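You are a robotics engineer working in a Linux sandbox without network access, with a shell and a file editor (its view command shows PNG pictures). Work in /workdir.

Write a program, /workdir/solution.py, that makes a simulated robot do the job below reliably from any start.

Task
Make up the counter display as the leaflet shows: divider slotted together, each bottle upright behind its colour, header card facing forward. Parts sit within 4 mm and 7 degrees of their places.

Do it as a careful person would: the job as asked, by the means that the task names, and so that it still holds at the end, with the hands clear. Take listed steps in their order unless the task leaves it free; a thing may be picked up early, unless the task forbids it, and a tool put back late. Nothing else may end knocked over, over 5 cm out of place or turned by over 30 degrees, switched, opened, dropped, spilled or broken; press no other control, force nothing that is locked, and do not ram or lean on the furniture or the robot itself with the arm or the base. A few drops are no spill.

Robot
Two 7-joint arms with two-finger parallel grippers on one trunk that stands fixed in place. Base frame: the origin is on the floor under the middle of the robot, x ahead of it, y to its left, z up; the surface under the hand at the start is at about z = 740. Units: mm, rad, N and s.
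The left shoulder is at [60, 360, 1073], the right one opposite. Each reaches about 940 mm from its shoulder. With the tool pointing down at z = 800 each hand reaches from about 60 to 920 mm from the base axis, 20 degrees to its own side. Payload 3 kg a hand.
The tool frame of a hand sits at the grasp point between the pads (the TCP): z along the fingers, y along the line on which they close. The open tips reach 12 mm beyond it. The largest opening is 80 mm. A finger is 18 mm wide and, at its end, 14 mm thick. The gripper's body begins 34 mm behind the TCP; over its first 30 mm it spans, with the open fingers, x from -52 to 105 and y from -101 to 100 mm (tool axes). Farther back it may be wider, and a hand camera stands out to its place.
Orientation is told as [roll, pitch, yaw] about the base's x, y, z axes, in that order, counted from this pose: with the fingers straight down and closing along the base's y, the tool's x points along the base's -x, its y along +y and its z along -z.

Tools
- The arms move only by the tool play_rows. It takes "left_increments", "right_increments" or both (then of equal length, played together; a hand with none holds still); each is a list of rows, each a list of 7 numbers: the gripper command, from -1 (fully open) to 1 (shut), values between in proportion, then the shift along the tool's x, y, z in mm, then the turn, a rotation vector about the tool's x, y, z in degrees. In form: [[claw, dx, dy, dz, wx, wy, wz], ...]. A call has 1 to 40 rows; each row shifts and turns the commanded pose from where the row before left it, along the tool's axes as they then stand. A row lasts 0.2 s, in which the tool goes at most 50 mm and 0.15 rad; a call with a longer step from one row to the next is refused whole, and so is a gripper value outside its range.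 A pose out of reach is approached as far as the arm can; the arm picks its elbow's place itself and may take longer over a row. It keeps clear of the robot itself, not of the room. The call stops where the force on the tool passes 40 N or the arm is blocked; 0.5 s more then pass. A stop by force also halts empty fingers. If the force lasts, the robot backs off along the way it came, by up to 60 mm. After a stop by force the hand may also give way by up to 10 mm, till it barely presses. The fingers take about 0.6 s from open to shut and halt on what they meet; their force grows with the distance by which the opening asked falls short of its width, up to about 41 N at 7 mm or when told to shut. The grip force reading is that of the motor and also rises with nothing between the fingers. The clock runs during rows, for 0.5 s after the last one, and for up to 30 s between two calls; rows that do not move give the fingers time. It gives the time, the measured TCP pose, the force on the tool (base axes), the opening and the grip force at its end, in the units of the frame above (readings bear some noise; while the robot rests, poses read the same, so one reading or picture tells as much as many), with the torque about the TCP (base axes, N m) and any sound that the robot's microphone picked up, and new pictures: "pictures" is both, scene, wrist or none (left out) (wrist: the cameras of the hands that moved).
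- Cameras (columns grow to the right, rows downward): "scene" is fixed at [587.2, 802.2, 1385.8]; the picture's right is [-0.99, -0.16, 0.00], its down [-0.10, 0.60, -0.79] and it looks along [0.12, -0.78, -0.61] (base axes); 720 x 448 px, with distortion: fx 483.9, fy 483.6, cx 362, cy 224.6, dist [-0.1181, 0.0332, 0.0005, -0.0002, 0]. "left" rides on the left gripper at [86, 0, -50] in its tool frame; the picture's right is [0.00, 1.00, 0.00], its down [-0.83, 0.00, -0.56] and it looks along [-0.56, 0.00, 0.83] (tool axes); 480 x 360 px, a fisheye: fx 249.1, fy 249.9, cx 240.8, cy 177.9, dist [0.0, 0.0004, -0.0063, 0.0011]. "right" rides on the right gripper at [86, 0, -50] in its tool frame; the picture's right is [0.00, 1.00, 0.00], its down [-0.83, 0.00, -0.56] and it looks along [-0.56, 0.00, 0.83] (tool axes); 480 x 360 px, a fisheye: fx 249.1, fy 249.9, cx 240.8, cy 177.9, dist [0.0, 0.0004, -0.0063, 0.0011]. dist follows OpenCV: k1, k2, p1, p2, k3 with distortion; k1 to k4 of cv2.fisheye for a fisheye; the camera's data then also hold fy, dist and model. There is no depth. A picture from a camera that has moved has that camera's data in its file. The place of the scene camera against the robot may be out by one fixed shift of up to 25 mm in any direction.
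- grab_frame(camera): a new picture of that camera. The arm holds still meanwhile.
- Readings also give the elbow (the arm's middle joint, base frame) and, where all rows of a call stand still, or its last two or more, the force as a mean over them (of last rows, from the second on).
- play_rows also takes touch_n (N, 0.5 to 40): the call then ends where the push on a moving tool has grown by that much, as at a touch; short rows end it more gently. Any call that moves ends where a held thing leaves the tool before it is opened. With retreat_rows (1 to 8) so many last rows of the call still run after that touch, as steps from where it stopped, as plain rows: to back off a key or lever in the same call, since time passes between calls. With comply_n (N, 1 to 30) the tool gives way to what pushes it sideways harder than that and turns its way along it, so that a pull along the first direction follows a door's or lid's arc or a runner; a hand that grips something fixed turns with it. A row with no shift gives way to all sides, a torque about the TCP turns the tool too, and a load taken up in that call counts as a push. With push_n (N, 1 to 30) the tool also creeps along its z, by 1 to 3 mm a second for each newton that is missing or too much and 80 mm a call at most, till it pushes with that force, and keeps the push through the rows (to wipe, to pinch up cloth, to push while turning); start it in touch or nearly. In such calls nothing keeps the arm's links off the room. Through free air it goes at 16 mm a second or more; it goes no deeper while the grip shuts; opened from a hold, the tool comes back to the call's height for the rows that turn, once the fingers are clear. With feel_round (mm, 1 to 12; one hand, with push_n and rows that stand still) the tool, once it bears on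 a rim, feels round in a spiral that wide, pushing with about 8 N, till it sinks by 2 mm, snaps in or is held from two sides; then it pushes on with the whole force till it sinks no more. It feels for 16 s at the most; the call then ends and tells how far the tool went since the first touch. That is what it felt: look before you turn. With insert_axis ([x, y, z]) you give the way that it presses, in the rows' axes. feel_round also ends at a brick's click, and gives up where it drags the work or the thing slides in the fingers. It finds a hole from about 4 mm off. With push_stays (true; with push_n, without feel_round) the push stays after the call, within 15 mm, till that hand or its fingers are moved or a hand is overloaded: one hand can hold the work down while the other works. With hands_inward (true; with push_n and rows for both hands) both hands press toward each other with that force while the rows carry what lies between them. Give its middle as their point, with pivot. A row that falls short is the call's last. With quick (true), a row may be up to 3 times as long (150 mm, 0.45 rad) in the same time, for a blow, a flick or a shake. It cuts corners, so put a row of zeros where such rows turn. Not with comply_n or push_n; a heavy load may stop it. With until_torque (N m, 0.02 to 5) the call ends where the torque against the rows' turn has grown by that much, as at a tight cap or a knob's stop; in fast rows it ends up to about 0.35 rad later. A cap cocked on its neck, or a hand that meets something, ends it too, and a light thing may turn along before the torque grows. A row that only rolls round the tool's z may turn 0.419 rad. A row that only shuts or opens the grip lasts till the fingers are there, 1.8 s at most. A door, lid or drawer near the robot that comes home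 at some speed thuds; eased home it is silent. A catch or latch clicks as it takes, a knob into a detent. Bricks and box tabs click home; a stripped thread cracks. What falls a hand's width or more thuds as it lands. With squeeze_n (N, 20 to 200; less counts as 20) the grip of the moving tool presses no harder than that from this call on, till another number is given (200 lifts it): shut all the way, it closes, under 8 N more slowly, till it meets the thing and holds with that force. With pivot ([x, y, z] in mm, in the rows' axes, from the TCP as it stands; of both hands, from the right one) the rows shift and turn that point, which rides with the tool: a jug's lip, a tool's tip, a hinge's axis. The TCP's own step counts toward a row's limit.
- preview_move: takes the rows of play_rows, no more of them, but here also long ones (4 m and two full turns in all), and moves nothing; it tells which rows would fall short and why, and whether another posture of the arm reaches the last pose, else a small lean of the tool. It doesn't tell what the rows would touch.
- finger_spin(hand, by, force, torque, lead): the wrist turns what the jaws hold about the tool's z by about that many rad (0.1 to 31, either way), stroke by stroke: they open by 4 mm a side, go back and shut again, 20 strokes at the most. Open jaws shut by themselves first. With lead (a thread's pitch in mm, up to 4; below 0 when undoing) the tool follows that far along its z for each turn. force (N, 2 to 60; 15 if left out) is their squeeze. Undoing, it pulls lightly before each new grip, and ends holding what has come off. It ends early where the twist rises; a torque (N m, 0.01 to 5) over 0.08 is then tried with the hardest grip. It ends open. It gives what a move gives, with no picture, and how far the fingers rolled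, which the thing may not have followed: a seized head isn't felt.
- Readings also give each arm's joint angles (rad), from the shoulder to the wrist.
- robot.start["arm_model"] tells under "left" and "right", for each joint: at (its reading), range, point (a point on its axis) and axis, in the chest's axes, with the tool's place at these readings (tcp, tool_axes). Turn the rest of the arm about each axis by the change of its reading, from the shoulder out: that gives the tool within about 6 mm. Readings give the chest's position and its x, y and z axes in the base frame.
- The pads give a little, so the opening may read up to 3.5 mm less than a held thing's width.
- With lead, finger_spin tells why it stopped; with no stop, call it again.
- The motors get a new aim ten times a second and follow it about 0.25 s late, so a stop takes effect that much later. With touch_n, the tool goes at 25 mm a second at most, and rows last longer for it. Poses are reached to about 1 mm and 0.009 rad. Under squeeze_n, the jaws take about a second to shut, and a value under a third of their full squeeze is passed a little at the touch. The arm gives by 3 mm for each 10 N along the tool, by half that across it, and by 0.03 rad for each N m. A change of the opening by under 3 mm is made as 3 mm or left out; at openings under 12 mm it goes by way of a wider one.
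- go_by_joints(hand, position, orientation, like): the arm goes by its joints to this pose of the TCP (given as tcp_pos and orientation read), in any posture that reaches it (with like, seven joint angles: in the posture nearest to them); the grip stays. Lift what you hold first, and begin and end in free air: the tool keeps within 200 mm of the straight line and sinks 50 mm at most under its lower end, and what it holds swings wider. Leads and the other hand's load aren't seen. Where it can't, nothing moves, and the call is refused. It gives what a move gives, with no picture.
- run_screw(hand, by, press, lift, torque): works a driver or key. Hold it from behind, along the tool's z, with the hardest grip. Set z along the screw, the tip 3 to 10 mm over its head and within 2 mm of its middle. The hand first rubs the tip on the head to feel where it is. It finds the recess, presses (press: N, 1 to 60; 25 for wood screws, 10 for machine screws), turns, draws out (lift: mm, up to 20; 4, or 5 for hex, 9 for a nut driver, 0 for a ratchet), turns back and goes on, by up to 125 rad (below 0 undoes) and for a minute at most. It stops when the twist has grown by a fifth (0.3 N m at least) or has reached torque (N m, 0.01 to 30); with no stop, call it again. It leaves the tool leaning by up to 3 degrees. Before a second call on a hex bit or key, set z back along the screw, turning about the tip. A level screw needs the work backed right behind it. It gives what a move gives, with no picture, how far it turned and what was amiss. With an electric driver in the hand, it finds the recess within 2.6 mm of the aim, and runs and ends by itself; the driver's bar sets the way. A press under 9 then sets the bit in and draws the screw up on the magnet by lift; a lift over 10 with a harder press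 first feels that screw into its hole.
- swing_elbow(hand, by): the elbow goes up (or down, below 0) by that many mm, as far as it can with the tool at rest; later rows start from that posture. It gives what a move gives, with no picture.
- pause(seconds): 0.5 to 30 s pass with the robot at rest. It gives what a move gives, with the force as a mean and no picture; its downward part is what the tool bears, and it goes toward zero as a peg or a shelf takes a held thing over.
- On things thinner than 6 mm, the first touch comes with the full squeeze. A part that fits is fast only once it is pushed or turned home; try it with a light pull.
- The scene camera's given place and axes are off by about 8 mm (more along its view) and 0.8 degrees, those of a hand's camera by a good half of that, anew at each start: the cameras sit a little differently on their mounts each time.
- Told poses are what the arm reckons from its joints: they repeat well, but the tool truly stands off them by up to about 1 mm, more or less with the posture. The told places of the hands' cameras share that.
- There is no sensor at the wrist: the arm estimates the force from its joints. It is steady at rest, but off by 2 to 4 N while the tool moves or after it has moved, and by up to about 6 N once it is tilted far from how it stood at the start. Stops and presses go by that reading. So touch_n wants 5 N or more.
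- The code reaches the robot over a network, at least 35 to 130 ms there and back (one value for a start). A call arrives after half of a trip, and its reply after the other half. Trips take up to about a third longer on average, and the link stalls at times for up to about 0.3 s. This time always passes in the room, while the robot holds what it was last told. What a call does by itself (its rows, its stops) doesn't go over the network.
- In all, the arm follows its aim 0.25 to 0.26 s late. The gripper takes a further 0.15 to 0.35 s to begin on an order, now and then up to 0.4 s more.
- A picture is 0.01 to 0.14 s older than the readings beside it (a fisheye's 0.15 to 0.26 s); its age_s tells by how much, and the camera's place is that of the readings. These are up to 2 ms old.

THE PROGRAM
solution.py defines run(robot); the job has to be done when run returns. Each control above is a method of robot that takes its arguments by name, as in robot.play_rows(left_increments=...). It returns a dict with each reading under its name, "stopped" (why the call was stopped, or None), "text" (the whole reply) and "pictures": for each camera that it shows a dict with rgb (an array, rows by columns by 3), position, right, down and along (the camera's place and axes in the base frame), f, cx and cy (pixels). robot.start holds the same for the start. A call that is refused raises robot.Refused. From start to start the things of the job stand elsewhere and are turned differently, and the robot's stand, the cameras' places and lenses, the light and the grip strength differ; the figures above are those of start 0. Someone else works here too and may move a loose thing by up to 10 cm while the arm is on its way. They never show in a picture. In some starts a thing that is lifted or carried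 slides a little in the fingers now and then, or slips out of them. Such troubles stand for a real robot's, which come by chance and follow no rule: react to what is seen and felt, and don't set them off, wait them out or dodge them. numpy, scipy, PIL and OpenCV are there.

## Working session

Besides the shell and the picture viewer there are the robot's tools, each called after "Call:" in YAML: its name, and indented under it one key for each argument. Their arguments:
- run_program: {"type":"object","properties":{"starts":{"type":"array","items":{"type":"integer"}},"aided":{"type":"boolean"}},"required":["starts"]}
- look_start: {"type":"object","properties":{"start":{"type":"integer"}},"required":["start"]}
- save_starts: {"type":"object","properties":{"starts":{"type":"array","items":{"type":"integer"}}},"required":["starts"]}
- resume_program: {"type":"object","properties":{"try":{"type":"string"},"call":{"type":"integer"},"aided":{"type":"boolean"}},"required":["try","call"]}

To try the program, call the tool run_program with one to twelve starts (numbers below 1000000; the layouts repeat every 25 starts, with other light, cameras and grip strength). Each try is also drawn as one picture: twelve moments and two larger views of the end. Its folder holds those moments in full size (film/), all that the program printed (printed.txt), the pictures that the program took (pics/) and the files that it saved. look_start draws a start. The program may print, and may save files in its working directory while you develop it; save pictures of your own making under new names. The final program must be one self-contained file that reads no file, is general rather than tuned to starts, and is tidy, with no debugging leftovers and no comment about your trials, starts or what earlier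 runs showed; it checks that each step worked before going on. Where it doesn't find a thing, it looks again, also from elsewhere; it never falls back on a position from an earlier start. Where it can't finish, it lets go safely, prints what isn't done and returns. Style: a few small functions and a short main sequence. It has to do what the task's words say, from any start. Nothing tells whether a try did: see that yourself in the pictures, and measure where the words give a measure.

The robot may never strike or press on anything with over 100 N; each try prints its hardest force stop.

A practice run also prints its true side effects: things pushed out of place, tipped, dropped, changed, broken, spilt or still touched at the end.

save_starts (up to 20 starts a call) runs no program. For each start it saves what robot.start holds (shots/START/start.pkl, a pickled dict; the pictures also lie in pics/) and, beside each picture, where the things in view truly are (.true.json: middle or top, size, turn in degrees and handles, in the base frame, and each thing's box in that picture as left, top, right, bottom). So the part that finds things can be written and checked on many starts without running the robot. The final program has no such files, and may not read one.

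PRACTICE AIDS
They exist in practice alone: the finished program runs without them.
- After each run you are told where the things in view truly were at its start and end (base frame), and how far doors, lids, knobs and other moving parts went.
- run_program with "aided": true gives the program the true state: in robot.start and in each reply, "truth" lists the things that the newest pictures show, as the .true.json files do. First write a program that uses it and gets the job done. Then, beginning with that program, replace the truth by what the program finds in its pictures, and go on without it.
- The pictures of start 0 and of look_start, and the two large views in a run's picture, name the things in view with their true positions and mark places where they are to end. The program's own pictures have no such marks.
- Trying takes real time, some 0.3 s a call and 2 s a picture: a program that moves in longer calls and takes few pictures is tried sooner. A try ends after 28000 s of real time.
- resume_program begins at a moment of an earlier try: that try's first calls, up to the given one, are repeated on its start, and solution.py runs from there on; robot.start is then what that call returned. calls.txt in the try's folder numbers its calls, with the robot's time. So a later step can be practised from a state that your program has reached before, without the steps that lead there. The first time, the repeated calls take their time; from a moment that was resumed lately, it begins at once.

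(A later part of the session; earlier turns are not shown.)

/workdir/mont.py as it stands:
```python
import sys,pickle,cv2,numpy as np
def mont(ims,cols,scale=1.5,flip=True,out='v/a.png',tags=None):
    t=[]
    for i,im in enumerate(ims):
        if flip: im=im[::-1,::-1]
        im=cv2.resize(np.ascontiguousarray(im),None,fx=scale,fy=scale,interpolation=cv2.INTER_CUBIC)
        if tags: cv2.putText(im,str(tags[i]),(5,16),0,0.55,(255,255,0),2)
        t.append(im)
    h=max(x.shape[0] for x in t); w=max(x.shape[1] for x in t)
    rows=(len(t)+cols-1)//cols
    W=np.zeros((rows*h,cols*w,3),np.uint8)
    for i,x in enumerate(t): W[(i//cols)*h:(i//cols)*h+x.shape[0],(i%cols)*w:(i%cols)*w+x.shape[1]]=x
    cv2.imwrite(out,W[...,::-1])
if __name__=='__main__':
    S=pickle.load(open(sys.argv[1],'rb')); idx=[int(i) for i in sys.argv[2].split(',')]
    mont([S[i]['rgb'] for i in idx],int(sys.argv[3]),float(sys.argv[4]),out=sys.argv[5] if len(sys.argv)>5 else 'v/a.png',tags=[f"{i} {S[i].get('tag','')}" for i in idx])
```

```bash
cd /workdir && cat src/p6*.py
```

```text
# ---------------------------------------------------------------- finding things

def over(arm, place, height, turn=0):
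    """A pose from which the arm's camera looks down on this place."""
    return arm.within_reach(pose(*place[:2, 3], height, yaw=heading(place) + turn))


def locate(view, shape, place, blockers, free=ON_TABLE):
    """Fits a yellow or brown thing that stands near this pose. Gives the pose and how well its outline matches."""
    place = search_edges(view, shape, place, {X: 14, Y: 14, YAW: 4}, blockers, by_colour=True)
    place, quality = fit(view, shape, place, free, blockers, by_colour=True)
    return fit(view, shape, place, free, blockers)[0], quality


def reach(arm, scene, hand):
    """Takes the hand to this pose, keeping what it carries low over the table."""
    if arm.load and not arm.is_near(hand):
        arm.other.park()
        arm.go(*low_way(arm, scene, hand), step=25)
    else:
        arm.travel(hand)


def look_round(arm, *holders):
    """Views that cover the arm's half of the table, and the ground close round these holders."""
    views, turn = [], next(arm.glances)
    hands = [pose(x, y * arm.outward, 1080, yaw=turn) for x, y in ((480, 330), (720, 330), (720, 100), (480, 100))]
    hands += [over(arm, facing(arm, holder.place), 1060, turn + side) for holder in holders for side in (90, -90)]
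    arm.get_ready(80)
    for hand in hands:
        arm.travel(hand)
        views.append(arm.look())
    return views


def whole_table(views):
    return Plan(views, (280, -640), (1060, 660), 5)


def erase(views, things):
    for view, thing in itertools.product(views, things):
        view.erase(*thing)


def list_bottles(scene, views, yaws=()):
    """Notes the loose bottles that these views show, the clearest of each colour."""
    scene.bottles = []
    for colour, place in whole_table(views).bottles(yaws):
        if scene.missing(colour) and sum(apart(place, miss) < 25 for miss in scene.misses) < 2:
            scene.bottles.append(Bottle(colour, place))


def survey(left, right, scene):
    """Finds the stand, the box and the bottles, and calibrates both cameras on the box."""
    views = {arm: look_round(arm) for arm in (left, right)}
    all_views = views[left] + views[right]
    for holder in (scene.stand, scene.box):
        holder.place, score = whole_table(all_views).best(holder.pattern, np.arange(-180, 180, 4))
        log(holder.name, numbers(holder.place), score)  #D
        if score < 0.5:
            raise Setback(f'the {holder.name} is not in sight')
        erase(all_views, holder.things())
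    list_bottles(scene, all_views)
    first, second = (calibrate_camera(arm, scene, views[arm]) for arm in (right, left))
    if abs(heading(inverse(first) @ second)) > 90:
        raise Setback("the box's front can't be told from its back")
    list_bottles(scene, all_views)
    if len(scene.bottles) < 2:
        raise Setback('the bottles are not in sight')
    map_table(scene, all_views)
    search(left, scene, scene.stand)
    scene.box.home, scene.stand.home = scene.box.place, scene.stand.place


def map_table(scene, views):
    """Notes the fixtures, the spots where things can be put down, and where the bottles that aren't needed belong."""
    places = np.array([place[:2, 3] for _, place in scene.things()])
    (front, right), (back, left) = places.min(0), places.max(0)
    fixtures = whole_table(views).fixtures()
    scene.fixtures = fixtures[(fixtures[:, 0] > front + 100) & (BOX_ROOM.depth(apply(inverse(scene.box.place), fixtures)) < -25)]
    scene.spots = grid(np.arange(front, back, 15), np.arange(right - 40, left + 40, 15))
    scene.homes = {bottle.colour: bottle.place for bottle in scene.bottles if bottle.colour not in COLOURS}


def sight_box(views, box, blockers):
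    """Fits the box in view after view, each time from what the earlier ones have shown.

    Gives the summed quality of the sightings, the camera's mounting error, the box's pose and the misfit.
    """
    mount, misfit, sightings, qualities = np.eye(4), np.inf, {}, {}
    for view in views * 2:
        view.camera = view.told @ mount
        seen, qualities[view] = locate(view, BOX, box, blockers, range(6))
        points = view.outline(BOX, seen, blockers)[0][::4]
        sightings.pop(view, None)
        if qualities[view] > 0.8 and len(points) > 60:
            sightings[view] = view, points, view.project(apply(seen, points))
            mount, box, misfit = calibrate(list(sightings.values()), box)
    log('sight', np.array(list(qualities.values())), len(sightings))  #D
    return sum(qualities[view] for view in sightings), mount, box, misfit


def calibrate_camera(arm, scene, far_views):
    """Looks at the box from four sides to learn how the camera sits. Gives the box's pose, the right way round."""
    box, views = scene.box, []
    blockers = scene.things(but=box)
    for turn, side, height in ((100, 35, 890), (35, -35, 1040), (-35, 35, 890), (-100, -35, 1040)):
        hand = arm.within_reach(facing(arm, box.place) @ pose(z=height - TABLE, yaw=turn * arm.outward) @ pose(y=side))
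        if crowding(HAND_ROOM, hand, cloud(blockers)) > 0:
            hand[2, 3] = 940
        arm.travel(hand)
        views.append(arm.look())
    views = sorted(views, key=lambda view: -view.told[2, 3]) + far_views
    quality, mount, place, misfit = max((sight_box(views, box.place @ pose(yaw=turn), blockers) for turn in (0, 180)),
                                        key=lambda result: result[0])
    log('mount', numbers(mount), 'box', numbers(place), quality, misfit)  #D
    if quality < 4 or misfit > 1:
        raise Setback(f"the {arm.side} camera's pictures of the box don't agree")
    arm.mount, box.place = mount, place
    for view in views:
        view.camera = view.told @ mount
    return place


def measure(arm, scene, holder, view, place):
    """Where the view shows the box or the stand near this pose, and how sure that is."""
    holder.place, before = place, holder.place
    blockers = scene.things(but=holder) + arm.carried()
    holder.place = before
    place, _ = locate(view, holder.shape, place, blockers)
    return place, agreement(view, holder.shape, place, blockers)


def search(arm, scene, holder):
    """Looks for the box or the stand from high up, all round the place where it was last seen."""
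    views, (x, y, _, _, _, yaw) = [], numbers(holder.place)
    for turn in (0, 50, -50, 100, -100):
        arm.travel(over(arm, facing(arm, holder.place), 1060, turn))
        views.append(arm.look())
        views[-1].blockers += arm.carried()
        erase(views[-1:], [thing for other in (scene.box, scene.stand) if other is not holder for thing in other.things()])
        patch = Plan(views, (x - 260, y - 260), (x + 260, y + 260), 4)
        guesses = holder.place, patch.best(holder.pattern, yaw + np.arange(-45, 46, 3))[0]
        place, sureness = best(measure(arm, scene, holder, views[-1], guess) for guess in guesses)
        log('search', holder.name, numbers(place)[[0, 1, 5]], sureness)  #D
        if sureness > 0.65:
            holder.place = place
            return
    raise Unfinished(f'the {holder.name} is not in sight')


def confirm(arm, scene, holder, hand):
    """Goes to this hand pose and measures the box or the stand from there. Gives the view."""
    for doubt in (0.55, 0):
        reach(arm, scene, hand)
        view, expected = arm.look(), holder.place
        place, sureness = measure(arm, scene, holder, view, expected)
        log('confirm', holder.name, numbers(place)[[0, 1, 5]], 'moved', numbers(inverse(expected) @ place)[[0, 1, 5]], sureness)  #D
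        if sureness >= doubt and apart(place, expected) < 7:
            holder.place = place
            return view
        search(arm, scene, holder)
        if apart(holder.place, expected) > 5:
            break
    raise Setback(f'the {holder.name} is not where it was')


def find_card(arm, scene, holder, name, spot, turn, spans):
    """Measures a card in the box or the stand from above a spot in its frame. Tells whether it is there."""
    shape = CARDS[name]
    arm.get_ready(80)
    for glance in (0, 20, -20):
        hand = over(arm, holder.place @ holder.parts[name] @ spot, 1030 if shape is HEADER else 940, turn + glance)
        view, expected = confirm(arm, scene, holder, hand), holder.place @ holder.parts[name]
        blockers = scene.things(but=name)
        place, quality = fit(view, shape, search_edges(view, shape, expected, spans, blockers), sorted({Y, *spans}), blockers)
        log('find_card', name, numbers(inverse(holder.place) @ place), quality)  #D
        if quality > 0.45:
            if abs((inverse(expected) @ place)[0, 3]) < 2.5:
                place = shifted(place, [X], -(inverse(expected) @ place)[0, 3])
            holder.parts[name] = inverse(holder.place) @ place
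            return True
    return False


def find_fallen(arm, scene, name):
    """Looks for a strip that lies flat on the table. Gives it as a thing of its own, with its top toward -y."""
    shape = CARDS[name]
    corners = zip(apply(FLAT, shape.low), apply(FLAT, shape.high))
    strip = Holder(name, Blocks(*(np.transpose(pair).ravel() for pair in corners)), flat_pattern(shape))
    views = look_round(arm, scene.box, scene.stand)
    erase(views, scene.things())
    strip.place, score = whole_table(views).best(strip.pattern, np.arange(0, 180, 5))
    log('fallen', numbers(strip.place), score)  #D
    if shape is HEADER or score < 0.5:
        raise Setback(f'the {name} was dropped and does not lie where it can be picked up')
    view = confirm(arm, scene, strip, over(arm, facing(arm, strip.place), 900))
    log('sides', [fit(view, strip.shape, strip.place @ pose(yaw=turn), ON_TABLE, scene.things())[1] for turn in (0, 180)])  #D
    strip.place = best(fit(view, strip.shape, strip.place @ pose(yaw=turn), ON_TABLE, scene.things()) for turn in (0, 180))[0]
    return strip


def read_labels(arms, scene):
    """The colours on the box's front, from its -x end."""
    patches = [grid(x + np.arange(-12, 13, 3), [-51.5], np.arange(33, 42, 2)) for x in COLUMNS]
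    hues = [np.empty((0, 2))] * len(patches)
    for turn in (0, 35, -35, 60, -60):
        hand = scene.box.place @ pose(y=-50, yaw=90 + turn) @ pose(-60, 0, 200)
        arm = min(arms, key=lambda arm: arm.strain(hand))
        view = confirm(arm, scene, scene.box, arm.within_reach(hand))
        for index, patch in enumerate(patches):
            points = apply(scene.box.place, patch)
            points = points[view.sees(points, scene.things())]
            if len(points):
                hues[index] = np.r_[hues[index], hue_of(sample(view.smooth, view.project(points)[None])[0])]
        if min(map(len, hues)) > 15:
            seen = [np.median(each, axis=0) for each in hues]
            log('labels', np.array(seen).ravel() * 100)  #D
            return min(itertools.permutations(COLOURS),
                       key=lambda order: np.square(np.subtract(seen, [HUES[colour] for colour in order])).sum())
    raise Unfinished("the colours on the box can't be read")


def find_bottles(arm, scene):
    """Looks over the table anew for the loose bottles, standing or lying."""
    views = look_round(arm, scene.box)
    erase(views, scene.box.things() + scene.stand.things())
    list_bottles(scene, views, range(0, 360, 15))


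def measure_bottle(view, colour, place, blockers, span):
    """Where the view shows a bottle near this pose, and how well it matches (0 if the colour is another)."""
    spans = {X: span, Y: span} if is_upright(place) else {Y: span, Z: span, ROLL: span * 0.7}
    for share in (1, 0.3):
        place = search_edges(view, BOTTLE, place, {axis: share * limit for axis, limit in spans.items()}, blockers)
    place, quality = fit(view, BOTTLE, place, list(spans), blockers)
    log('  bottle', colour, place[:2, 3], quality, view.share(colour, apply(place, ring(10, 88))))  #D
    return place, quality * (view.share(colour, apply(place, ring(10, 88))) > 0.6)


def find_bottle(arm, scene, bottle, hand):
    """Measures a loose bottle from this hand pose."""
    arm.travel(hand)
    view, guesses = arm.look(), [bottle.place]
    if not is_upright(bottle.place):
        guesses.append(bottle.middle() @ pose(roll=180) @ pose(z=-57))
    place, quality = best(measure_bottle(view, bottle.colour, guess, scene.things(but=bottle), 14) for guess in guesses)
    if quality < 0.42:
        scene.misses.append(bottle.place)
        find_bottles(arm, scene)
        raise Setback(f'a {bottle.colour} bottle is not where it was')
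    bottle.place = place


def is_filled(arm, scene, cell):
    """Whether a bottle of the right colour is seen to stand in this cell."""
    box = scene.box
    arm.open(48)
    for height in (45, 100):
        view = confirm(arm, scene, box, box.place @ box.parts[cell] @ GRIPS[BOTTLE] @ pose(z=height))
        expected = box.place @ box.parts[cell]
        place, quality = measure_bottle(view, scene.labels[cell[1]], expected, scene.things(but=cell), 4)
        if quality > 0.35 and apart(place, expected) < 5:
            return True
    return False
```

```bash
cd /workdir && cat src/p7*.py
```

```text
# ---------------------------------------------------------------- handling

def close_on(arm, hand, thickness):
    """Comes down along the fingers onto this pose and grips something that thick."""
    start, gap = arm.aim, 40 * (1 - arm.claw)
    arm.go(hand @ pose(z=(inverse(hand) @ start)[2, 3]), step=15)
    if arm.move(hand, step=10, touch_n=8):
        arm.open(0)
        if max(thickness - 4, 1) < arm.gap < thickness + 1.5:
            return
        arm.open(gap)
    arm.go(start, step=15)
    raise Setback('a grip missed')


def let_go(arm, gap, clearance):
    arm.open(gap)
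    arm.load = None
    arm.go(arm.aim @ pose(z=clearance), step=12)


def set_down(arm, scene, near, keep_from=()):
    """Lowers the load onto the free spot nearest to one place and well away from others. Gives its pose there."""
    place, gap = free_place(arm, scene, near, keep_from), arm.gap
    log('set down', numbers(arm.holding(place)))  #D
    reach(arm, scene, pose(z=14) @ arm.holding(place))
    arm.move(pose(z=-6) @ arm.holding(place), step=2, touch_n=5)
    let_go(arm, gap + 21, 45)
    return place


# ---------------------------------------------------------------- the box and the stand

def grip_holder(arm, scene, holder, grip, thickness):
    """Grips what is at this pose in the frame of the box or the stand, after a last look from just above it."""
    arm.open(thickness + 19)
    confirm(arm, scene, holder, holder.place @ grip @ pose(z=35))
    close_on(arm, holder.place @ grip, thickness)


def slide(arm, scene, holder, goal, grip, thickness):
    """Slides the box or the stand over the table."""
    confirm(arm, scene, holder, over(arm, holder.place, 945, heading(grip)))
    grip_holder(arm, scene, holder, grip, thickness)
    arm.move(*(between(holder.place, goal)[1:] @ grip), step=14)
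    place = arm.pose @ inverse(grip)
    holder.place, holder.shifted = pose(*place[:2, 3], TABLE, yaw=heading(place)), True
    let_go(arm, thickness + 19, 35)
    confirm(arm, scene, holder, over(arm, holder.place, 945, heading(grip)))


def place_box(left, right, scene):
    """Slides the box to where both arms can work in it, after taking bottles out of its way."""
    stand = scene.stand
    on_stand = [(STAND, pose()), (HEADER, HEADER_ASIDE), *((CARDS[name], local) for name, local in stand.parts.items())]
    stand_things = [(shape, base @ local) for shape, local in on_stand for base in (stand.place, plan_stand(stand, left))]
    for cleared in range(4):
        remaining, place, drag = plan_box(scene, left, right, np.r_[cloud(scene.loose() + stand_things), scene.fixtures])
        if remaining < 6 or cleared == 3 or right.load:
            break
        bottle = min(scene.bottles, key=lambda each: apart(each.place, place))
        move_bottle(right, scene, bottle, bottle.place, keep_from=[place])
    if drag:
        slide(drag[0], scene, scene.box, place, drag[1], 3)
    scene.box.settled = scene.box.place


def keep_box_in_reach(left, right, scene):
    if apart(scene.box.place, scene.box.settled) > 15:
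        place_box(left, right, scene)


def pull_stand(arm, scene):
    """Draws the stand toward the arm, if the header is out of reach."""
    goal = plan_stand(scene.stand, arm)
    if apart(goal, scene.stand.place) > 10:
        slide(arm, scene, scene.stand, goal, pose(0, SLOTS[0], 48), 3)


def stand_back(arm, scene):
    """Slides the empty stand back to where it stood."""
    if scene.stand.shifted and apart(scene.stand.place, scene.stand.home) > 25:
        slide(arm, scene, scene.stand, scene.stand.home, pose(0, SLOTS[0], 26), 19)


# ---------------------------------------------------------------- the cards

def take_card(arm, scene, name):
    stand, shape = scene.stand, CARDS[name]
    if not find_card(arm, scene, stand, name, pose(-20 if shape is HEADER else 10, -15), 45, {X: 8, ROLL: 3}):
        del stand.parts[name]
        raise Setback(f'the {name} is not in its slot')
    grip_holder(arm, scene, stand, stand.parts[name] @ GRIPS[shape], 3)
    x, _, z, _, pitch, _ = numbers(inverse(arm.pose) @ stand.place @ stand.parts[name])
    arm.load, arm.in_hand = shape, pose(x, 0, z, pitch=pitch)


def header_aside(arm, scene):
    """Slides the header along its slot, out of the way of the hand that takes the strips."""
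    stand = scene.stand
    if 'header' not in stand.parts:
        raise Unfinished('the header is not in its slot')
    take_card(arm, scene, 'header')
    lifted, aside = pose(0, SLOTS[4], 15), HEADER_ASIDE @ pose(z=1, roll=-1)
    way = lifted @ pose(stand.parts['header'][0, 3]), lifted @ pose(-80), aside
    arm.move(*(arm.holding(stand.place @ local) for local in way), step=8)
    released, expected = arm.pose @ arm.in_hand, stand.place
    let_go(arm, 22, 35)
    stand.parts['header'] = HEADER_ASIDE @ pose(roll=-2)
    search(arm, scene, stand)
    if apart(stand.place, expected) > 5:
        stand.parts['header'], stand.shifted = inverse(stand.place) @ released, True
        raise Setback('the stand moved along with the header')


def pinch_flat(arm, scene, strip):
    """Takes a strip that lies flat by its long edges, with a light grip."""
    shape = CARDS[strip.name]
    turns = [pose(yaw=turn) for turn in (0, 180)]
    grips = np.array([turn @ pose(x, 0, 12) for turn in turns for x in ((-21, -28) if shape is SHORT else (22, -22))])
    troubles = trouble(arm, strip.place @ grips, scene.obstacles(), 60)
    log('pinch', troubles)  #D
    if troubles.min() > 12:
        raise Unfinished(f'the {strip.name} was dropped where the hand has no room')
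    grip = grips[troubles.argmin()]
    arm.open(76)
    confirm(arm, scene, strip, strip.place @ grip @ pose(z=70))
    arm.go(strip.place @ grip @ pose(z=8), step=15)
    arm.move(strip.place @ grip @ pose(z=-5), step=1, touch_n=5)
    arm.go(arm.aim @ pose(z=0.5))
    arm.open(0, squeeze_n=20)
    if not 54 < arm.gap < 60:
        let_go(arm, 76, 60)
        raise Setback('a grip missed')
    arm.load, arm.in_hand = shape, inverse(grip) @ FLAT @ pose(yaw=heading(grip))


def turn_upright(arm, scene):
    """Has the other hand take the flat strip by its end and turn it upright, and takes it back from above."""
    helper, shape = arm.other, arm.load
    end = pose(shape.half_length - 4, 0, 12, pitch=90) @ pose(yaw=180)
    meeting = pose(520, 60 * arm.outward, 1010, yaw=-90 * arm.outward)
    reach(arm, scene, meeting)
    hand, upright = arm.pose @ arm.in_hand @ end, meeting @ inverse(GRIPS[shape])
    helper.open(24)
    helper.go(hand @ pose(z=200), hand @ pose(z=45))
    try:
        close_on(helper, hand, 3)
        helper.load, helper.in_hand = shape, inverse(end)
        let_go(arm, 80, 130)
        helper.go(helper.holding(upright), step=20)
        arm.open(22, squeeze_n=200)
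        close_on(arm, meeting, 3)
        arm.load, arm.in_hand = shape, inverse(GRIPS[shape])
    finally:
        let_go(helper, 24, 45)
        helper.go(helper.aim @ pose(z=180))
        helper.park()


def card_in_hand(arm, view):
    """Measures how the held card sits between the fingers; a short strip also by its lower corner against the table."""
    place = search_edges(view, arm.load, arm.pose @ arm.in_hand, {Y: 3, YAW: 1.5})
    place, quality = fit(view, arm.load, place, (Y, YAW))
    if arm.load is SHORT:
        offsets = np.arange(-9, 9, 0.1)
        warmth = sample(view.warmth, view.project(apply(place, grid(offsets - SHORT.half_length, [0], [0])))[None])[0]
        rise = warmth[10:] - warmth[:-10]
        log('corner', offsets[5 + rise.argmax()], rise.max(), warmth[0], warmth[-1])  #D
        if warmth[0] < -0.1 and rise.max() > 0.25:
            place = place @ pose(offsets[5 + rise.argmax()])
    log('card_in_hand', numbers(inverse(arm.pose) @ place), quality)  #D
    arm.in_hand = inverse(arm.pose) @ place


def card_from_side(arm, scene):
    """Has the other hand's camera measure how the held card has slid or turned between the fingers."""
    box, helper, (x, y) = scene.box, arm.other, scene.box.place[:2, 3]
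    hands = [pose(x, y, TABLE + 110 + GRIPS[arm.load][2, 3] * 1.25, yaw=yaw) for yaw in (0, 180)]
    reach(arm, scene, arm.within_reach(min(hands, key=lambda hand: abs(arm.twist(hand)))))
    helper.swing(pose(x, y + 270 * helper.outward, 1020, pitch=-30, yaw=-90 * helper.outward))
    view = helper.look()
    helper.park()
    view.blockers.append((hand_in_view(arm.gap), arm.pose))
    seen, sureness = measure(helper, scene, box, view, box.place)
    if sureness > 0.55:
        view.camera = box.place @ inverse(seen) @ view.camera
    guesses = (search_edges(view, arm.load, arm.pose @ pose(pitch=pitch) @ arm.in_hand, {X: 10, Z: 14, PITCH: 3})
               for pitch in range(-30, 31, 5))
    place, quality = best(fit(view, arm.load, guess, (X, Z, PITCH)) for guess in guesses)
    log('from side', numbers(inverse(box.place) @ seen), sureness, numbers(arm.in_hand), numbers(inverse(arm.pose) @ place), quality)  #D
    if quality > 0.5 and np.abs(apply(place, arm.load.points) - apply(arm.pose @ arm.in_hand, arm.load.points)).max() > 3:
        arm.in_hand = inverse(arm.pose) @ place


# Ways into the box as (x, y, z, pitch) of a card's leading lower corner, counted from where it ends. That corner dips
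# in first and finds its wall. A short strip straddles the long one beside its notch until it is in, so that this
# can't fall. The header finds the box's raised back.
WAYS_IN = {LONG: [(-5, 0, 54, 4), (-5, 0, 39, 4), (5.5, 0, 39, 4), (5.3, 0, 39, 0), (4.5, 0, 33, 0), (4, 0, 3, 0)],
           SHORT: [(0, 9, 61, 4), (0, 9, 50, 4), (-2.5, 9, 48, 4), (-2.5, 9, 43, 4), (3.5, 9, 43, 4), (3.3, 9, 43, 0),
                   (2.3, 9, 35, 0), (2, 0, 35, 0), (2, 0, 3, 0)],
           HEADER: [(-4.5, -2.5, 64, 2), (-4.5, -2.5, 49, 2), (-4.5, 3.5, 49, 2), (-4.5, 3, 42, 2), (3.5, 2.5, 42, 2),
                    (3, 2.5, 42, 0), (1.5, 1, 35, 0), (1, 0.5, 3, 0)]}

# Where a card is held, counted from its place, for the camera to have a good view of it and of the box.
CARD_LOOKOUTS = {LONG: pose(-55, 0, 80), SHORT: pose(-40, 0, 75), HEADER: pose(0, 35, 85)}


def aim_card(arm, scene, local):
    """Measures the box, the held card and, for a short strip, the long one in one picture. Gives the card's goal."""
    box = scene.box
    view = confirm(arm, scene, box, arm.within_reach(arm.holding(box.place @ local @ CARD_LOOKOUTS[arm.load])))
    card_in_hand(arm, view)
    if arm.load is not SHORT:
        return box.place @ local
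    expected, blockers = box.place @ PLACES['long strip'], scene.things(but='long strip') + arm.carried()
    place, quality = fit(view, LONG, search_edges(view, LONG, expected, {Y: 3}, blockers), ON_TABLE, blockers)
    log('long', numbers(inverse(expected) @ place), quality)  #D
    if quality < 0.4:
        raise Setback("the long strip doesn't stand")
    seen = inverse(box.place) @ place @ inverse(PLACES['long strip']) @ local
    return box.place @ pose(*(seen - local)[:2, 3].clip(-1.5, 1.5)) @ local


def lower_card(arm, place):
    """Lowers the held card into the box. Tells whether it came down to the floor."""
    end = np.sign(GRIPS[arm.load][0, 3])
    corner = pose(end * arm.load.half_length)
    way = [arm.holding(place @ corner @ pose(end * x, y, z, pitch=end * pitch) @ inverse(corner))
           for x, y, z, pitch in WAYS_IN[arm.load]]
    arm.go(at_height(way[0], arm.aim[2, 3]), pose(z=15) @ way[0], step=15)
    snap(arm)  #D
    if arm.move(*way, step=4, touch_n=11 if arm.load is HEADER else 7):
        arm.move(pose(z=-9) @ way[-1], step=1.5, touch_n=5)
    log('seated', numbers(inverse(place) @ arm.pose @ arm.in_hand))  #D
    return (inverse(place) @ arm.pose @ arm.in_hand)[2, 3] < 9


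def tilt_between_fingers(arm):
    view, upright = arm.look(), arm.pose @ arm.in_hand
    place, quality = fit(view, LONG, search_edges(view, LONG, upright, {ROLL: 4}), (ROLL, YAW))
    log('tilt', numbers(inverse(upright) @ place)[ROLL], quality)  #D
    return numbers(inverse(upright) @ place)[ROLL]


def stand_free(arm):
    """Lets the long strip come to rest between barely open fingers, until it is seen to stand still."""
    for _ in range(4):
        arm.open(4)
        arm.robot.pause(seconds=2)
        arm.open(8)
        if all(abs(tilt_between_fingers(arm)) < 1 for _ in range(3)):
            return
        arm.open(0)


def easiest(arm, scene, shape, places):
    """Of these poses in the box, the one at which the hand has the most reach and room."""
    obstacles = np.r_[cloud(scene.stand.things() + scene.loose()), scene.fixtures]
    troubles = trouble(arm, scene.box.place @ entries(shape, places), obstacles, 120).max(1)
    return places[(troubles + np.arange(len(places)) / 100).argmin()]


def insert_card(arm, scene, name):
    """Lowers the held card into its place. Where it is blocked, looks again and tries a little aside."""
    box, shape = scene.box, CARDS[name]
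    local = easiest(arm, scene, shape, card_places(name))
    for x, y in ((0, 0), (0, 0), (2.5, 1), (-2.5, 1), (0, -1)):
        card_from_side(arm, scene)
        place = aim_card(arm, scene, local) @ pose(x, y * (shape is HEADER))
        box.parts[name] = local
        if lower_card(arm, place):
            if shape is LONG:
                stand_free(arm)
            return let_go(arm, 16, 35)
        del box.parts[name]
        arm.go(pose(z=TABLE + 85 - (arm.pose @ arm.in_hand)[2, 3]) @ arm.aim, step=4)
    raise Unfinished(f"the {name} doesn't go in")


def put_card(arm, scene, name):
    """Takes a card from the stand, or from where it has fallen, lowers it into the box and checks that it is there."""
    box = scene.box
    if not box.parts:
        keep_box_in_reach(arm, arm.other, scene)
    if name in scene.stand.parts:
        take_card(arm, scene, name)
        arm.go(pose(z=30) @ arm.aim, step=10)
        del scene.stand.parts[name]
    elif not arm.load and name not in box.parts:
        pinch_flat(arm, scene, find_fallen(arm, scene, name))
    if arm.load and arm.in_hand[2, 2] < 0.5:
        turn_upright(arm, scene)
    if arm.load:
        insert_card(arm, scene, name)
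    turn = 45 if arm.twist(box.place @ box.parts[name]) < 0 else -45
    spot = inverse(box.parts[name]) @ pose(yaw=heading(box.parts[name]))
    if not find_card(arm, scene, box, name, spot, turn, {X: 3, Y: 4, YAW: 2}):
        del box.parts[name]
        raise Setback(f"the {name} isn't in its place")


# ---------------------------------------------------------------- the bottles

def grip_bottle(arm, scene, bottle):
    """Grips a loose bottle, after a last look from just above it."""
    arm.get_ready(48)
    find_bottle(arm, scene, bottle, over(arm, facing(arm, bottle.middle()), 930, 30 * (len(scene.misses) % 2)))
    hand, drawback = bottle_grip(arm, bottle.place, scene.obstacles(but=bottle))
    log('bottle grip', numbers(hand), drawback)  #D
    if drawback > 16:
        raise Unfinished(f'a {bottle.colour} bottle is out of reach or leaves the hand no room')
    expected = bottle.place
    thickness = 28.8 if (inverse(expected) @ hand)[2, 3] > 80 else 40
    arm.open(thickness + 19.2)
    find_bottle(arm, scene, bottle, hand @ pose(z=45))
    if apart(bottle.place, expected) > 8:
        raise Setback('a bottle is not where it was')
    close_on(arm, bottle.place @ inverse(expected) @ hand, thickness)
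    if is_upright(expected):
        expected = pose(*expected[:3, 3], yaw=heading(hand))
    arm.load, arm.in_hand = BOTTLE, inverse(hand) @ expected
    scene.bottles.remove(bottle)
    scene.handled.add(bottle.colour)


def move_bottle(arm, scene, bottle, near, keep_from):
    grip_bottle(arm, scene, bottle)
    bottle.place = set_down(arm, scene, near, keep_from)
    scene.bottles.append(bottle)


def stand_up(arm, scene, bottle):
    """Stands up a bottle that lies, after moving the neighbours that leave the hand no room."""
    for other in sorted(scene.bottles, key=lambda each: apart(each.middle(), bottle.middle()))[1:5]:
        if bottle_grip(arm, bottle.place, scene.obstacles(but=bottle))[1] < 3:
            break
        if is_upright(other.place) and apart(other.middle(), bottle.middle()) < 170:
            move_bottle(arm, scene, other, other.place, keep_from=[bottle.middle(), scene.box.place])
    for _ in range(2):
        if not is_upright(bottle.place):
            move_bottle(arm, scene, bottle, bottle.middle(), keep_from=[scene.box.place])


def nearest_bottle(scene, colour):
    """The distance from the box of the nearest loose bottle of this colour, and that bottle."""
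    return min(((apart(each.place, scene.box.place), each) for each in scene.bottles if each.colour == colour),
               key=lambda pair: pair[0], default=(np.inf, None))


def take_bottle(arm, scene, colour):
    """Takes a loose bottle of this colour so that it hangs straight below the hand. Any that have fallen are stood up."""
    if any(scene.missing(each) for each in COLOURS):
        find_bottles(arm, scene)
    for bottle in [each for each in scene.bottles if not is_upright(each.place)]:
        stand_up(arm, scene, bottle)
    _, bottle = nearest_bottle(scene, colour)
    if bottle is None:
        raise Setback(f'no {colour} bottle is in sight')
    grip_bottle(arm, scene, bottle)
    if not is_upright(arm.in_hand):
        bottle.place = set_down(arm, scene, bottle.place, keep_from=[scene.box.place])
        scene.bottles.append(bottle)
        grip_bottle(arm, scene, bottle)


def hangs_straight(arm, view):
    """Measures how the held bottle sits between the fingers. Tells whether it still hangs straight."""
    held = arm.pose @ arm.in_hand
    guesses = (search_edges(view, BOTTLE, arm.pose @ pose(pitch=pitch) @ arm.in_hand, {X: 5, Y: 3, Z: 10})
               for pitch in range(-16, 17, 4))
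    place, q = best(fit(view, BOTTLE, guess, (X, Y, Z, ROLL, PITCH)) for guess in guesses)
    log('bottle free', numbers(inverse(held) @ place), q)  #D
    is_straight = abs(numbers(inverse(held) @ place)[PITCH]) < 7
    if is_straight:
        place, q = fit(view, BOTTLE, search_edges(view, BOTTLE, held, {X: 3, Y: 2}), (X, Y))
    log('bottle_in_hand', numbers(inverse(arm.pose) @ place), q)  #D
    arm.in_hand = inverse(arm.pose) @ place
    return is_straight


def insert_bottle(arm, scene, cell):
    """Lowers the held bottle into its cell. If it has slid or is blocked, it is stood on the table to be gripped afresh."""
    box = scene.box
    local = easiest(arm, scene, BOTTLE, cell_places(*cell))
    if all(hangs_straight(arm, confirm(arm, scene, box, arm.holding(box.place @ local @ pose(z=z)))) for z in (130, 70)):
        place, box.parts[cell] = box.place @ local, local
        if arm.move(*(arm.holding(place @ pose(z=z)) for z in (63, 4)), step=5, touch_n=7):
            arm.move(arm.holding(place @ pose(z=-5)), step=2, touch_n=5)
        log('seated', numbers(inverse(place) @ arm.pose @ arm.in_hand))  #D
        if (inverse(place) @ arm.pose @ arm.in_hand)[2, 3] < 12:
            return let_go(arm, 40, 45)
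        del box.parts[cell]
    arm.rise(TABLE + 235, step=10)
    scene.bottles.append(Bottle(scene.labels[cell[1]], set_down(arm, scene, box.place, keep_from=[box.place])))
    raise Setback("a bottle doesn't go in")


def put_bottle(arm, scene, cell):
    """Stands a bottle of the colour that the label asks for in this cell, and checks that it is there."""
    box = scene.box
    if len(box.parts) < len(CARDS):
        keep_box_in_reach(arm.other, arm, scene)
    if cell not in box.parts:
        if not arm.load:
            take_bottle(arm, scene, scene.labels[cell[1]])
        insert_bottle(arm, scene, cell)
    if not is_filled(arm, scene, cell):
        del box.parts[cell]
        raise Setback("a bottle isn't in its cell")


def fill_row(arm, scene, row):
    """Fills a row, each time with the bottle that has the shortest way."""
    find_bottles(arm, scene)
    while cells := [(row, column) for column in range(len(COLUMNS)) if (row, column) not in scene.box.parts]:
        persist(put_bottle, arm, scene, min(cells, key=lambda cell: nearest_bottle(scene, scene.labels[cell[1]])[0]))


def bottles_back(arm, scene):
    """Puts back a bottle that isn't needed, if it had to be moved."""
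    for bottle in list(scene.bottles):
        home = scene.homes.get(bottle.colour, bottle.place)
        if bottle.colour in scene.handled and apart(bottle.place, home) > 25:
            move_bottle(arm, scene, bottle, home, keep_from=[])


# ---------------------------------------------------------------- the job

def persist(step, *arguments):
    """Does a step, anew after each setback."""
    for _ in range(6):
        try:
            return step(*arguments)
        except Setback as setback:
            reason = setback
            log('SETBACK', setback)  #D
    raise Unfinished(reason)


def make_up_display(left, right, scene):
    persist(survey, left, right, scene)
    persist(place_box, left, right, scene)
    persist(pull_stand, left, scene)
    scene.labels = persist(read_labels, (left, right), scene)
    log(scene.labels)  #D
    persist(header_aside, left, scene)
    for name in ('long strip', 'short strip 1', 'short strip 2', 'short strip 3'):
        persist(put_card, left, scene, name)
    for row in range(len(ROWS)):
        fill_row(right, scene, row)
    persist(put_card, left, scene, 'header')


def clear_away(arm, scene):
    if arm.load:
        set_down(arm, scene, arm.pose, keep_from=[scene.box.place])
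    arm.park()


def attempt(robot, step, *arguments):
    """Does a step, and says what kept it from its end."""
    try:
        step(*arguments)
    except (Unfinished, Setback, robot.Refused) as reason:
        print(f'Stopped: {reason}.')
        log('STOPPED', reason)  #D


def report(scene):
    cards = [f'the {name}' for name in CARDS if name not in scene.box.parts]
    bottles = len(ROWS) * len(COLUMNS) - sum(part not in CARDS for part in scene.box.parts)
    left_out = cards + [f'{bottles} of the bottles'] * (bottles > 0)
    print(f'Not in the display: {", ".join(left_out)}.' if left_out else 'The display is made up.')


def run(robot):
    left, right, scene = Arm(robot, 'left'), Arm(robot, 'right'), Scene()
    left.other, right.other = right, left
    attempt(robot, make_up_display, left, right, scene)
    for arm in sorted((left, right), key=lambda arm: arm.load is None):
        attempt(robot, clear_away, arm, scene)
    attempt(robot, persist, stand_back, left, scene)
    attempt(robot, persist, bottles_back, right, scene)
    for arm in (left, right):
        attempt(robot, arm.park)
    report(scene)
```

```bash
cd /workdir && ls runs | tail -15; cat lg; cat rp.py | head -80; cat ed.py; ./lg 025_start12 325 350 all | cut -c1-220
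```

```text
022_start7
023_start7
024_start7
025_start10
025_start11
025_start12
025_start14
025_start15
025_start17
025_start18
025_start19
025_start20
025_start21
025_start23
025_start8
#!/bin/bash
# lg run from to [all]
f=$(ls -d /workdir/runs/$1* | head -1)/log.txt
awk -v a=${2:-0} -v b=${3:-9999} '$1+0>=a && $1+0<=b' $f | if [ -n "$4" ]; then cat; else grep -v -e '^[0-9]*   [lr] .* $' -e 'snap$' -e 'changed by as much'; fi | sed -e 's/stopped in row \([0-9]*\) ([a-z ]*): the force on the tool changed.*/TOUCH \1/' | cut -c1-${W:-170}
"""offline replay helpers"""
import sys,glob,pickle,types,numpy as np,cv2
from mont import mont
def module(src=None):
    src=src or ''.join(open(f).read() for f in sorted(glob.glob('/workdir/'+__import__('os').environ.get('SRC','src')+'/p*.py')))+open('/workdir/harness.txt').read()+'_REPLAY=None\n'
    m=types.ModuleType('sol'); exec(compile(src,'sol','exec'),m.__dict__); return m
M=module()
globals().update({k:v for k,v in M.__dict__.items() if not k.startswith('__')})
def rundir(r): return sorted(glob.glob(f'/workdir/runs/{r}*'))[0]
_c={}
def rec(r):
    if r not in _c: _c.clear(); _c[r]=pickle.load(open(rundir(r)+'/rec.pkl','rb'))
    return _c[r]
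def mounts(r):
    out=[]
    for l in open(rundir(r)+'/log.txt'):
        if ' mount [' in l: out.append(pose(*map(float,l.split('[')[1].split(']')[0].split())))
    return dict(zip(('right','left'),out))
def hand(r,n,side):
    for c in rec(r)['calls'][:n][::-1]:
        if side+'_tcp_pos' in c[2]: return pose(*c[2][side+'_tcp_pos'],*np.degrees(c[2][side+'_orientation'])),c[2][side+'_finger_gap']
def view(r,n):
    """view of call n (1-based, a grab_frame)"""
    c=rec(r)['calls'][n-1]; assert c[0]=='grab_frame',c[0]
    side=c[1]['camera']; H,g=hand(r,n,side)
    v=View(M._unpack(c[2])['pictures'][side],mounts(r).get(side,np.eye(4)),[(hand_in_view(g),H)]); v.hand=H; v.gap=g; v.truth=c[2].get('truth'); v.side=side; v.n=n
    return v
def frames(r,a=0,b=9999): return [i+1 for i,c in enumerate(rec(r)['calls']) if c[0]=='grab_frame' and a<=i+1<=b]
def overlay(v,items,scale=3,crop=True,blockers=(),pad=15,draw=True):
    im=cv2.resize(v.rgb.astype(np.uint8),None,fx=scale,fy=scale,interpolation=cv2.INTER_CUBIC); al=[]
    for k,(sh,pl) in enumerate(items):
        p,_=v.outline(sh,pl,blockers)
        if not len(p): continue
        uv=(v.project(apply(pl,p))+0.5)*scale-0.5; al.append(uv)
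        if draw:
          for u in uv: cv2.circle(im,(int(u[0]*16),int(u[1]*16)),16,[(255,0,0),(0,255,255),(255,0,255)][k%3],-1,cv2.LINE_AA,4)
    if crop and al:
        al=np.concatenate(al); a=np.maximum(al.min(0)-pad*scale,0).astype(int); b=(al.max(0)+pad*scale).astype(int); im=im[a[1]:b[1],a[0]:b[0]]
    return im
def show(r,ns,cols=3,scale=1,crop=None):
    ims=[view(r,n).rgb.astype(np.uint8) for n in ns]
    if crop: ims=[im[crop[1]:crop[3],crop[0]:crop[2]] for im in ims]
    mont(ims,cols,scale,True,'/workdir/v/a.png',ns)
def truth(r,n,key):
    return [(t['name'],t['centre'],t['yaw'],t['tilt']) for t in rec(r)['calls'][n-1][2].get('truth') or [] if key in t['name']]
if __name__=='__main__':
    a=sys.argv; ns=[int(x) for x in a[2].split(',')] if '-' not in a[2] else frames(a[1],*map(int,a[2].split('-')))
    show(a[1],ns,int(a[3]) if len(a)>3 else 3,float(a[4]) if len(a)>4 else 1,list(map(int,a[5].split(','))) if len(a)>5 else None)
def state(r,n):
    """(left,right,scene) of the run's own program after n calls, recast into the current code's classes"""
    src=open(rundir(r)+'/solution.py').read(); m=module(src); old=rec(r); got={}
    f=m.make_up_display
    def g(l,rr,sc): got['s']=l,rr,sc; f(l,rr,sc)
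    m.make_up_display=g; m._REC=m._Recorder(None,old,n)
    try: m._run(m._REC)
    except m._End: pass
    l,rr,o=got['s']; sc=Scene()
    for a,b in((sc.box,o.box),(sc.stand,o.stand)): a.place,a.home,a.settled,a.parts=b.place,b.home,b.settled,b.parts
    sc.bottles=[Bottle(b.colour,b.place) for b in o.bottles]; sc.labels,sc.spots,sc.fixtures=o.labels,o.spots,o.fixtures
    return sc
def sub(f,a,b,cnt=1):
    f='/workdir/src/'+f; s=open(f).read(); assert a in s,(f,a); open(f,'w').write(s.replace(a,b,cnt))
def cut(f,a,b,new):
    f='/workdir/src/'+f; s=open(f).read(); i=s.index(a); j=s.index(b,i) if b else len(s); open(f,'w').write(s[:i]+new+s[j:])
P1,P2,P3,P4,P5,P6,P7='p1_geom.py p2_shapes.py p3_vision.py p4_arm.py p5_plan.py p6_find.py p7_job.py'.split()
326   r swing [480.0 -100.0 1080.0 0.0 0.0 -30.0] e [-0.6 -0.2 0.5 0.0 0.1 -0.2] 
329   r swing [651.4 12.9 1060.0 0.0 0.0 92.2] e [0.3 -0.3 -0.4 -0.1 0.2 -0.0] 
332   r swing [651.4 12.9 1060.0 0.0 0.0 -76.8] e [-0.4 -0.1 -0.2 0.1 0.0 -0.1] 
334   seen white [460.0 -265.0]  1.63
334   seen purple [575.0 -330.0]  1.60
334   seen pink [455.0 -445.0]  1.59
334   seen orange [590.0 -230.0]  1.59
334   seen blue [535.0 -435.0]  1.54
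334   seen pink [665.0 -410.0]  1.50
334   seen orange [775.0 -320.0]  1.48
334   seen white [710.6 -88.5] 30 1.32
334   seen white [825.0 143.0] 90 1.21
334   seen white [835.2 -79.9] 285 1.20
334   seen white [825.0 177.0] 270 1.11
335   r [651.2 13.3 1059.8 0.1 0.0 -76.9] e [0.1 0.1 0.1 0.0 0.0 0.1] g 47.90 F (1.10 -1.20 -0.20) 
336   r swing [760.0 -60.0 990.0 0.0 0.0 23.2] e [0.1 0.3 0.3 -0.2 -0.1 0.2] 
337   r [760.0 -60.0 930.0 0.0 0.0 23.2] e [-0.4 -0.2 -0.5 0.3 0.1 0.1] g 47.90 F (1.10 0.30 1.10) 
339   bottle white [709.9 -92.8] 0.62 1.00
339   bottle white [814.2 -35.6] 0.33 0.04
339 bottle grip [732.0 -81.1 760.0 0.0 0.0 27.9] 12.00
340   r [759.9 -60.1 929.9 0.1 0.0 23.2] e [-0.2 0.1 -0.3 0.2 0.1 0.1] g 59.00 F (1.30 0.20 0.60) 
341   r [759.9 -60.1 990.0 0.1 0.1 23.3] e [-0.2 0.1 -0.3 0.2 0.1 0.1] g 59.00 F (1.10 0.70 -0.80) 
342   r swing [732.0 -81.1 990.0 0.0 0.0 27.9] e [-0.3 -0.3 -0.1 -0.1 0.0 0.2] 
343   r [732.0 -81.1 805.0 0.0 0.0 27.9] e [1.2 -0.1 6.8 0.8 -0.3 0.1] g 58.70 F (-1.80 -1.80 13.70) ASTRAY
344   r [732.0 -81.1 805.0 0.0 0.0 27.9] e [1.8 -0.1 5.7 0.8 -0.6 -0.0] g 58.70 F (-3.60 -3.80 22.90) ASTRAY
344 STOPPED the right arm is held up
345   r [733.6 -80.4 990.0 0.8 -0.6 27.9] e [0.0 5.3 -12.5 -1.4 0.9 -0.4] g 59.00 F (0.50 0.20 0.10) ASTRAY
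346   r [733.6 -80.4 990.0 0.8 -0.6 27.9] e [0.5 -0.4 0.1 -0.2 0.1 -0.0] g 59.00 F (0.50 1.10 0.00) 
347   r swing [400.0 -500.0 1060.0 0.0 0.0 0.0] e [-0.1 -0.2 0.5 -0.1 0.0 0.1] 
347 cpu 36.32
```

```bash
cd /workdir && ./lg 025_start12 270 325 | cut -c1-200; ls runs/025_start12 runs/025_start12/film; python rp.py 025_start12 318-339 3 1
```

```text
278   seen blue [550.0 -130.0]  1.62
278   seen orange [590.0 -230.0]  1.60
278   seen white [465.0 -255.0]  1.59
278   seen purple [575.0 -330.0]  1.58
278   seen pink [665.0 -410.0]  1.58
278   seen white [765.0 -195.0]  1.51
278   seen orange [770.0 -320.0]  1.50
278   seen blue [535.0 -435.0]  1.49
278   seen white [740.0 235.0]  1.33
278   seen white [620.0 270.0]  1.27
278   seen white [755.0 280.0]  1.27
278   seen white [310.0 -45.0]  1.26
278   seen pink [455.0 -450.0]  1.25
278   seen white [830.0 138.0] 90 1.21
278   seen white [835.2 -74.9] 285 1.19
278   seen white [835.0 -62.0] 90 1.12
278   seen white [486.5 255.6] 60 1.11
278   seen white [908.0 -170.0] 0 1.08
283   bottle blue [551.6 -130.9] 0.83 0.77
283 bottle grip [551.6 -130.9 833.5 0.0 0.0 25.0] 0.00
286   bottle blue [551.5 -130.8] 0.77 0.75
292 confirm box [651.0 12.9 176.8] moved [1.5 -0.9 -0.2] 0.97
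292 bottle free [-0.6 -2.2 1.0 -0.7 -0.0 0.0] 0.82
292 bottle_in_hand [-0.2 -1.5 -93.5 -0.0 0.0 0.0] 0.63
295 confirm box [651.1 12.9 176.8] moved [-0.1 0.0 0.0] 0.97
295 bottle free [-0.6 -0.6 1.1 -0.7 0.3 0.0] 0.84
295 bottle_in_hand [0.1 -1.3 -93.5 -0.0 0.0 0.0] 0.64
297 seated [-0.3 0.3 -0.5 0.1 -0.1 0.2]
302 confirm box [651.4 12.9 176.9] moved [-0.3 -0.1 0.0] 0.97
302   bottle blue [582.1 -1.7] 0.79 0.75
307   bottle white [761.9 -197.4] 0.76 1.00
307 bottle grip [761.9 -197.4 833.5 0.0 0.0 13.0] 0.00
310   bottle white [761.8 -197.6] 0.71 1.00
314   r [673.0 -7.5 967.5 0.0 0.0 -138.1] e [27.8 90.0 -55.0 0.2 0.2 -93.9] g 0.00 F (1.40 0.00 1.00) stopped in row 19 (right hand): the held thing left the tool; the co
314 SETBACK something slipped out of the right hand
runs/025_start12:
calls.txt
film
film.png
log.txt
pics
printed.txt
rec.pkl
solution.py

runs/025_start12/film:
00_0s.png
01_23s.png
02_48s.png
03_80s.png
04_110s.png
05_139s.png
06_175s.png
07_219s.png
08_271s.png
09_345s.png
10_427s.png
11_504s.png
```

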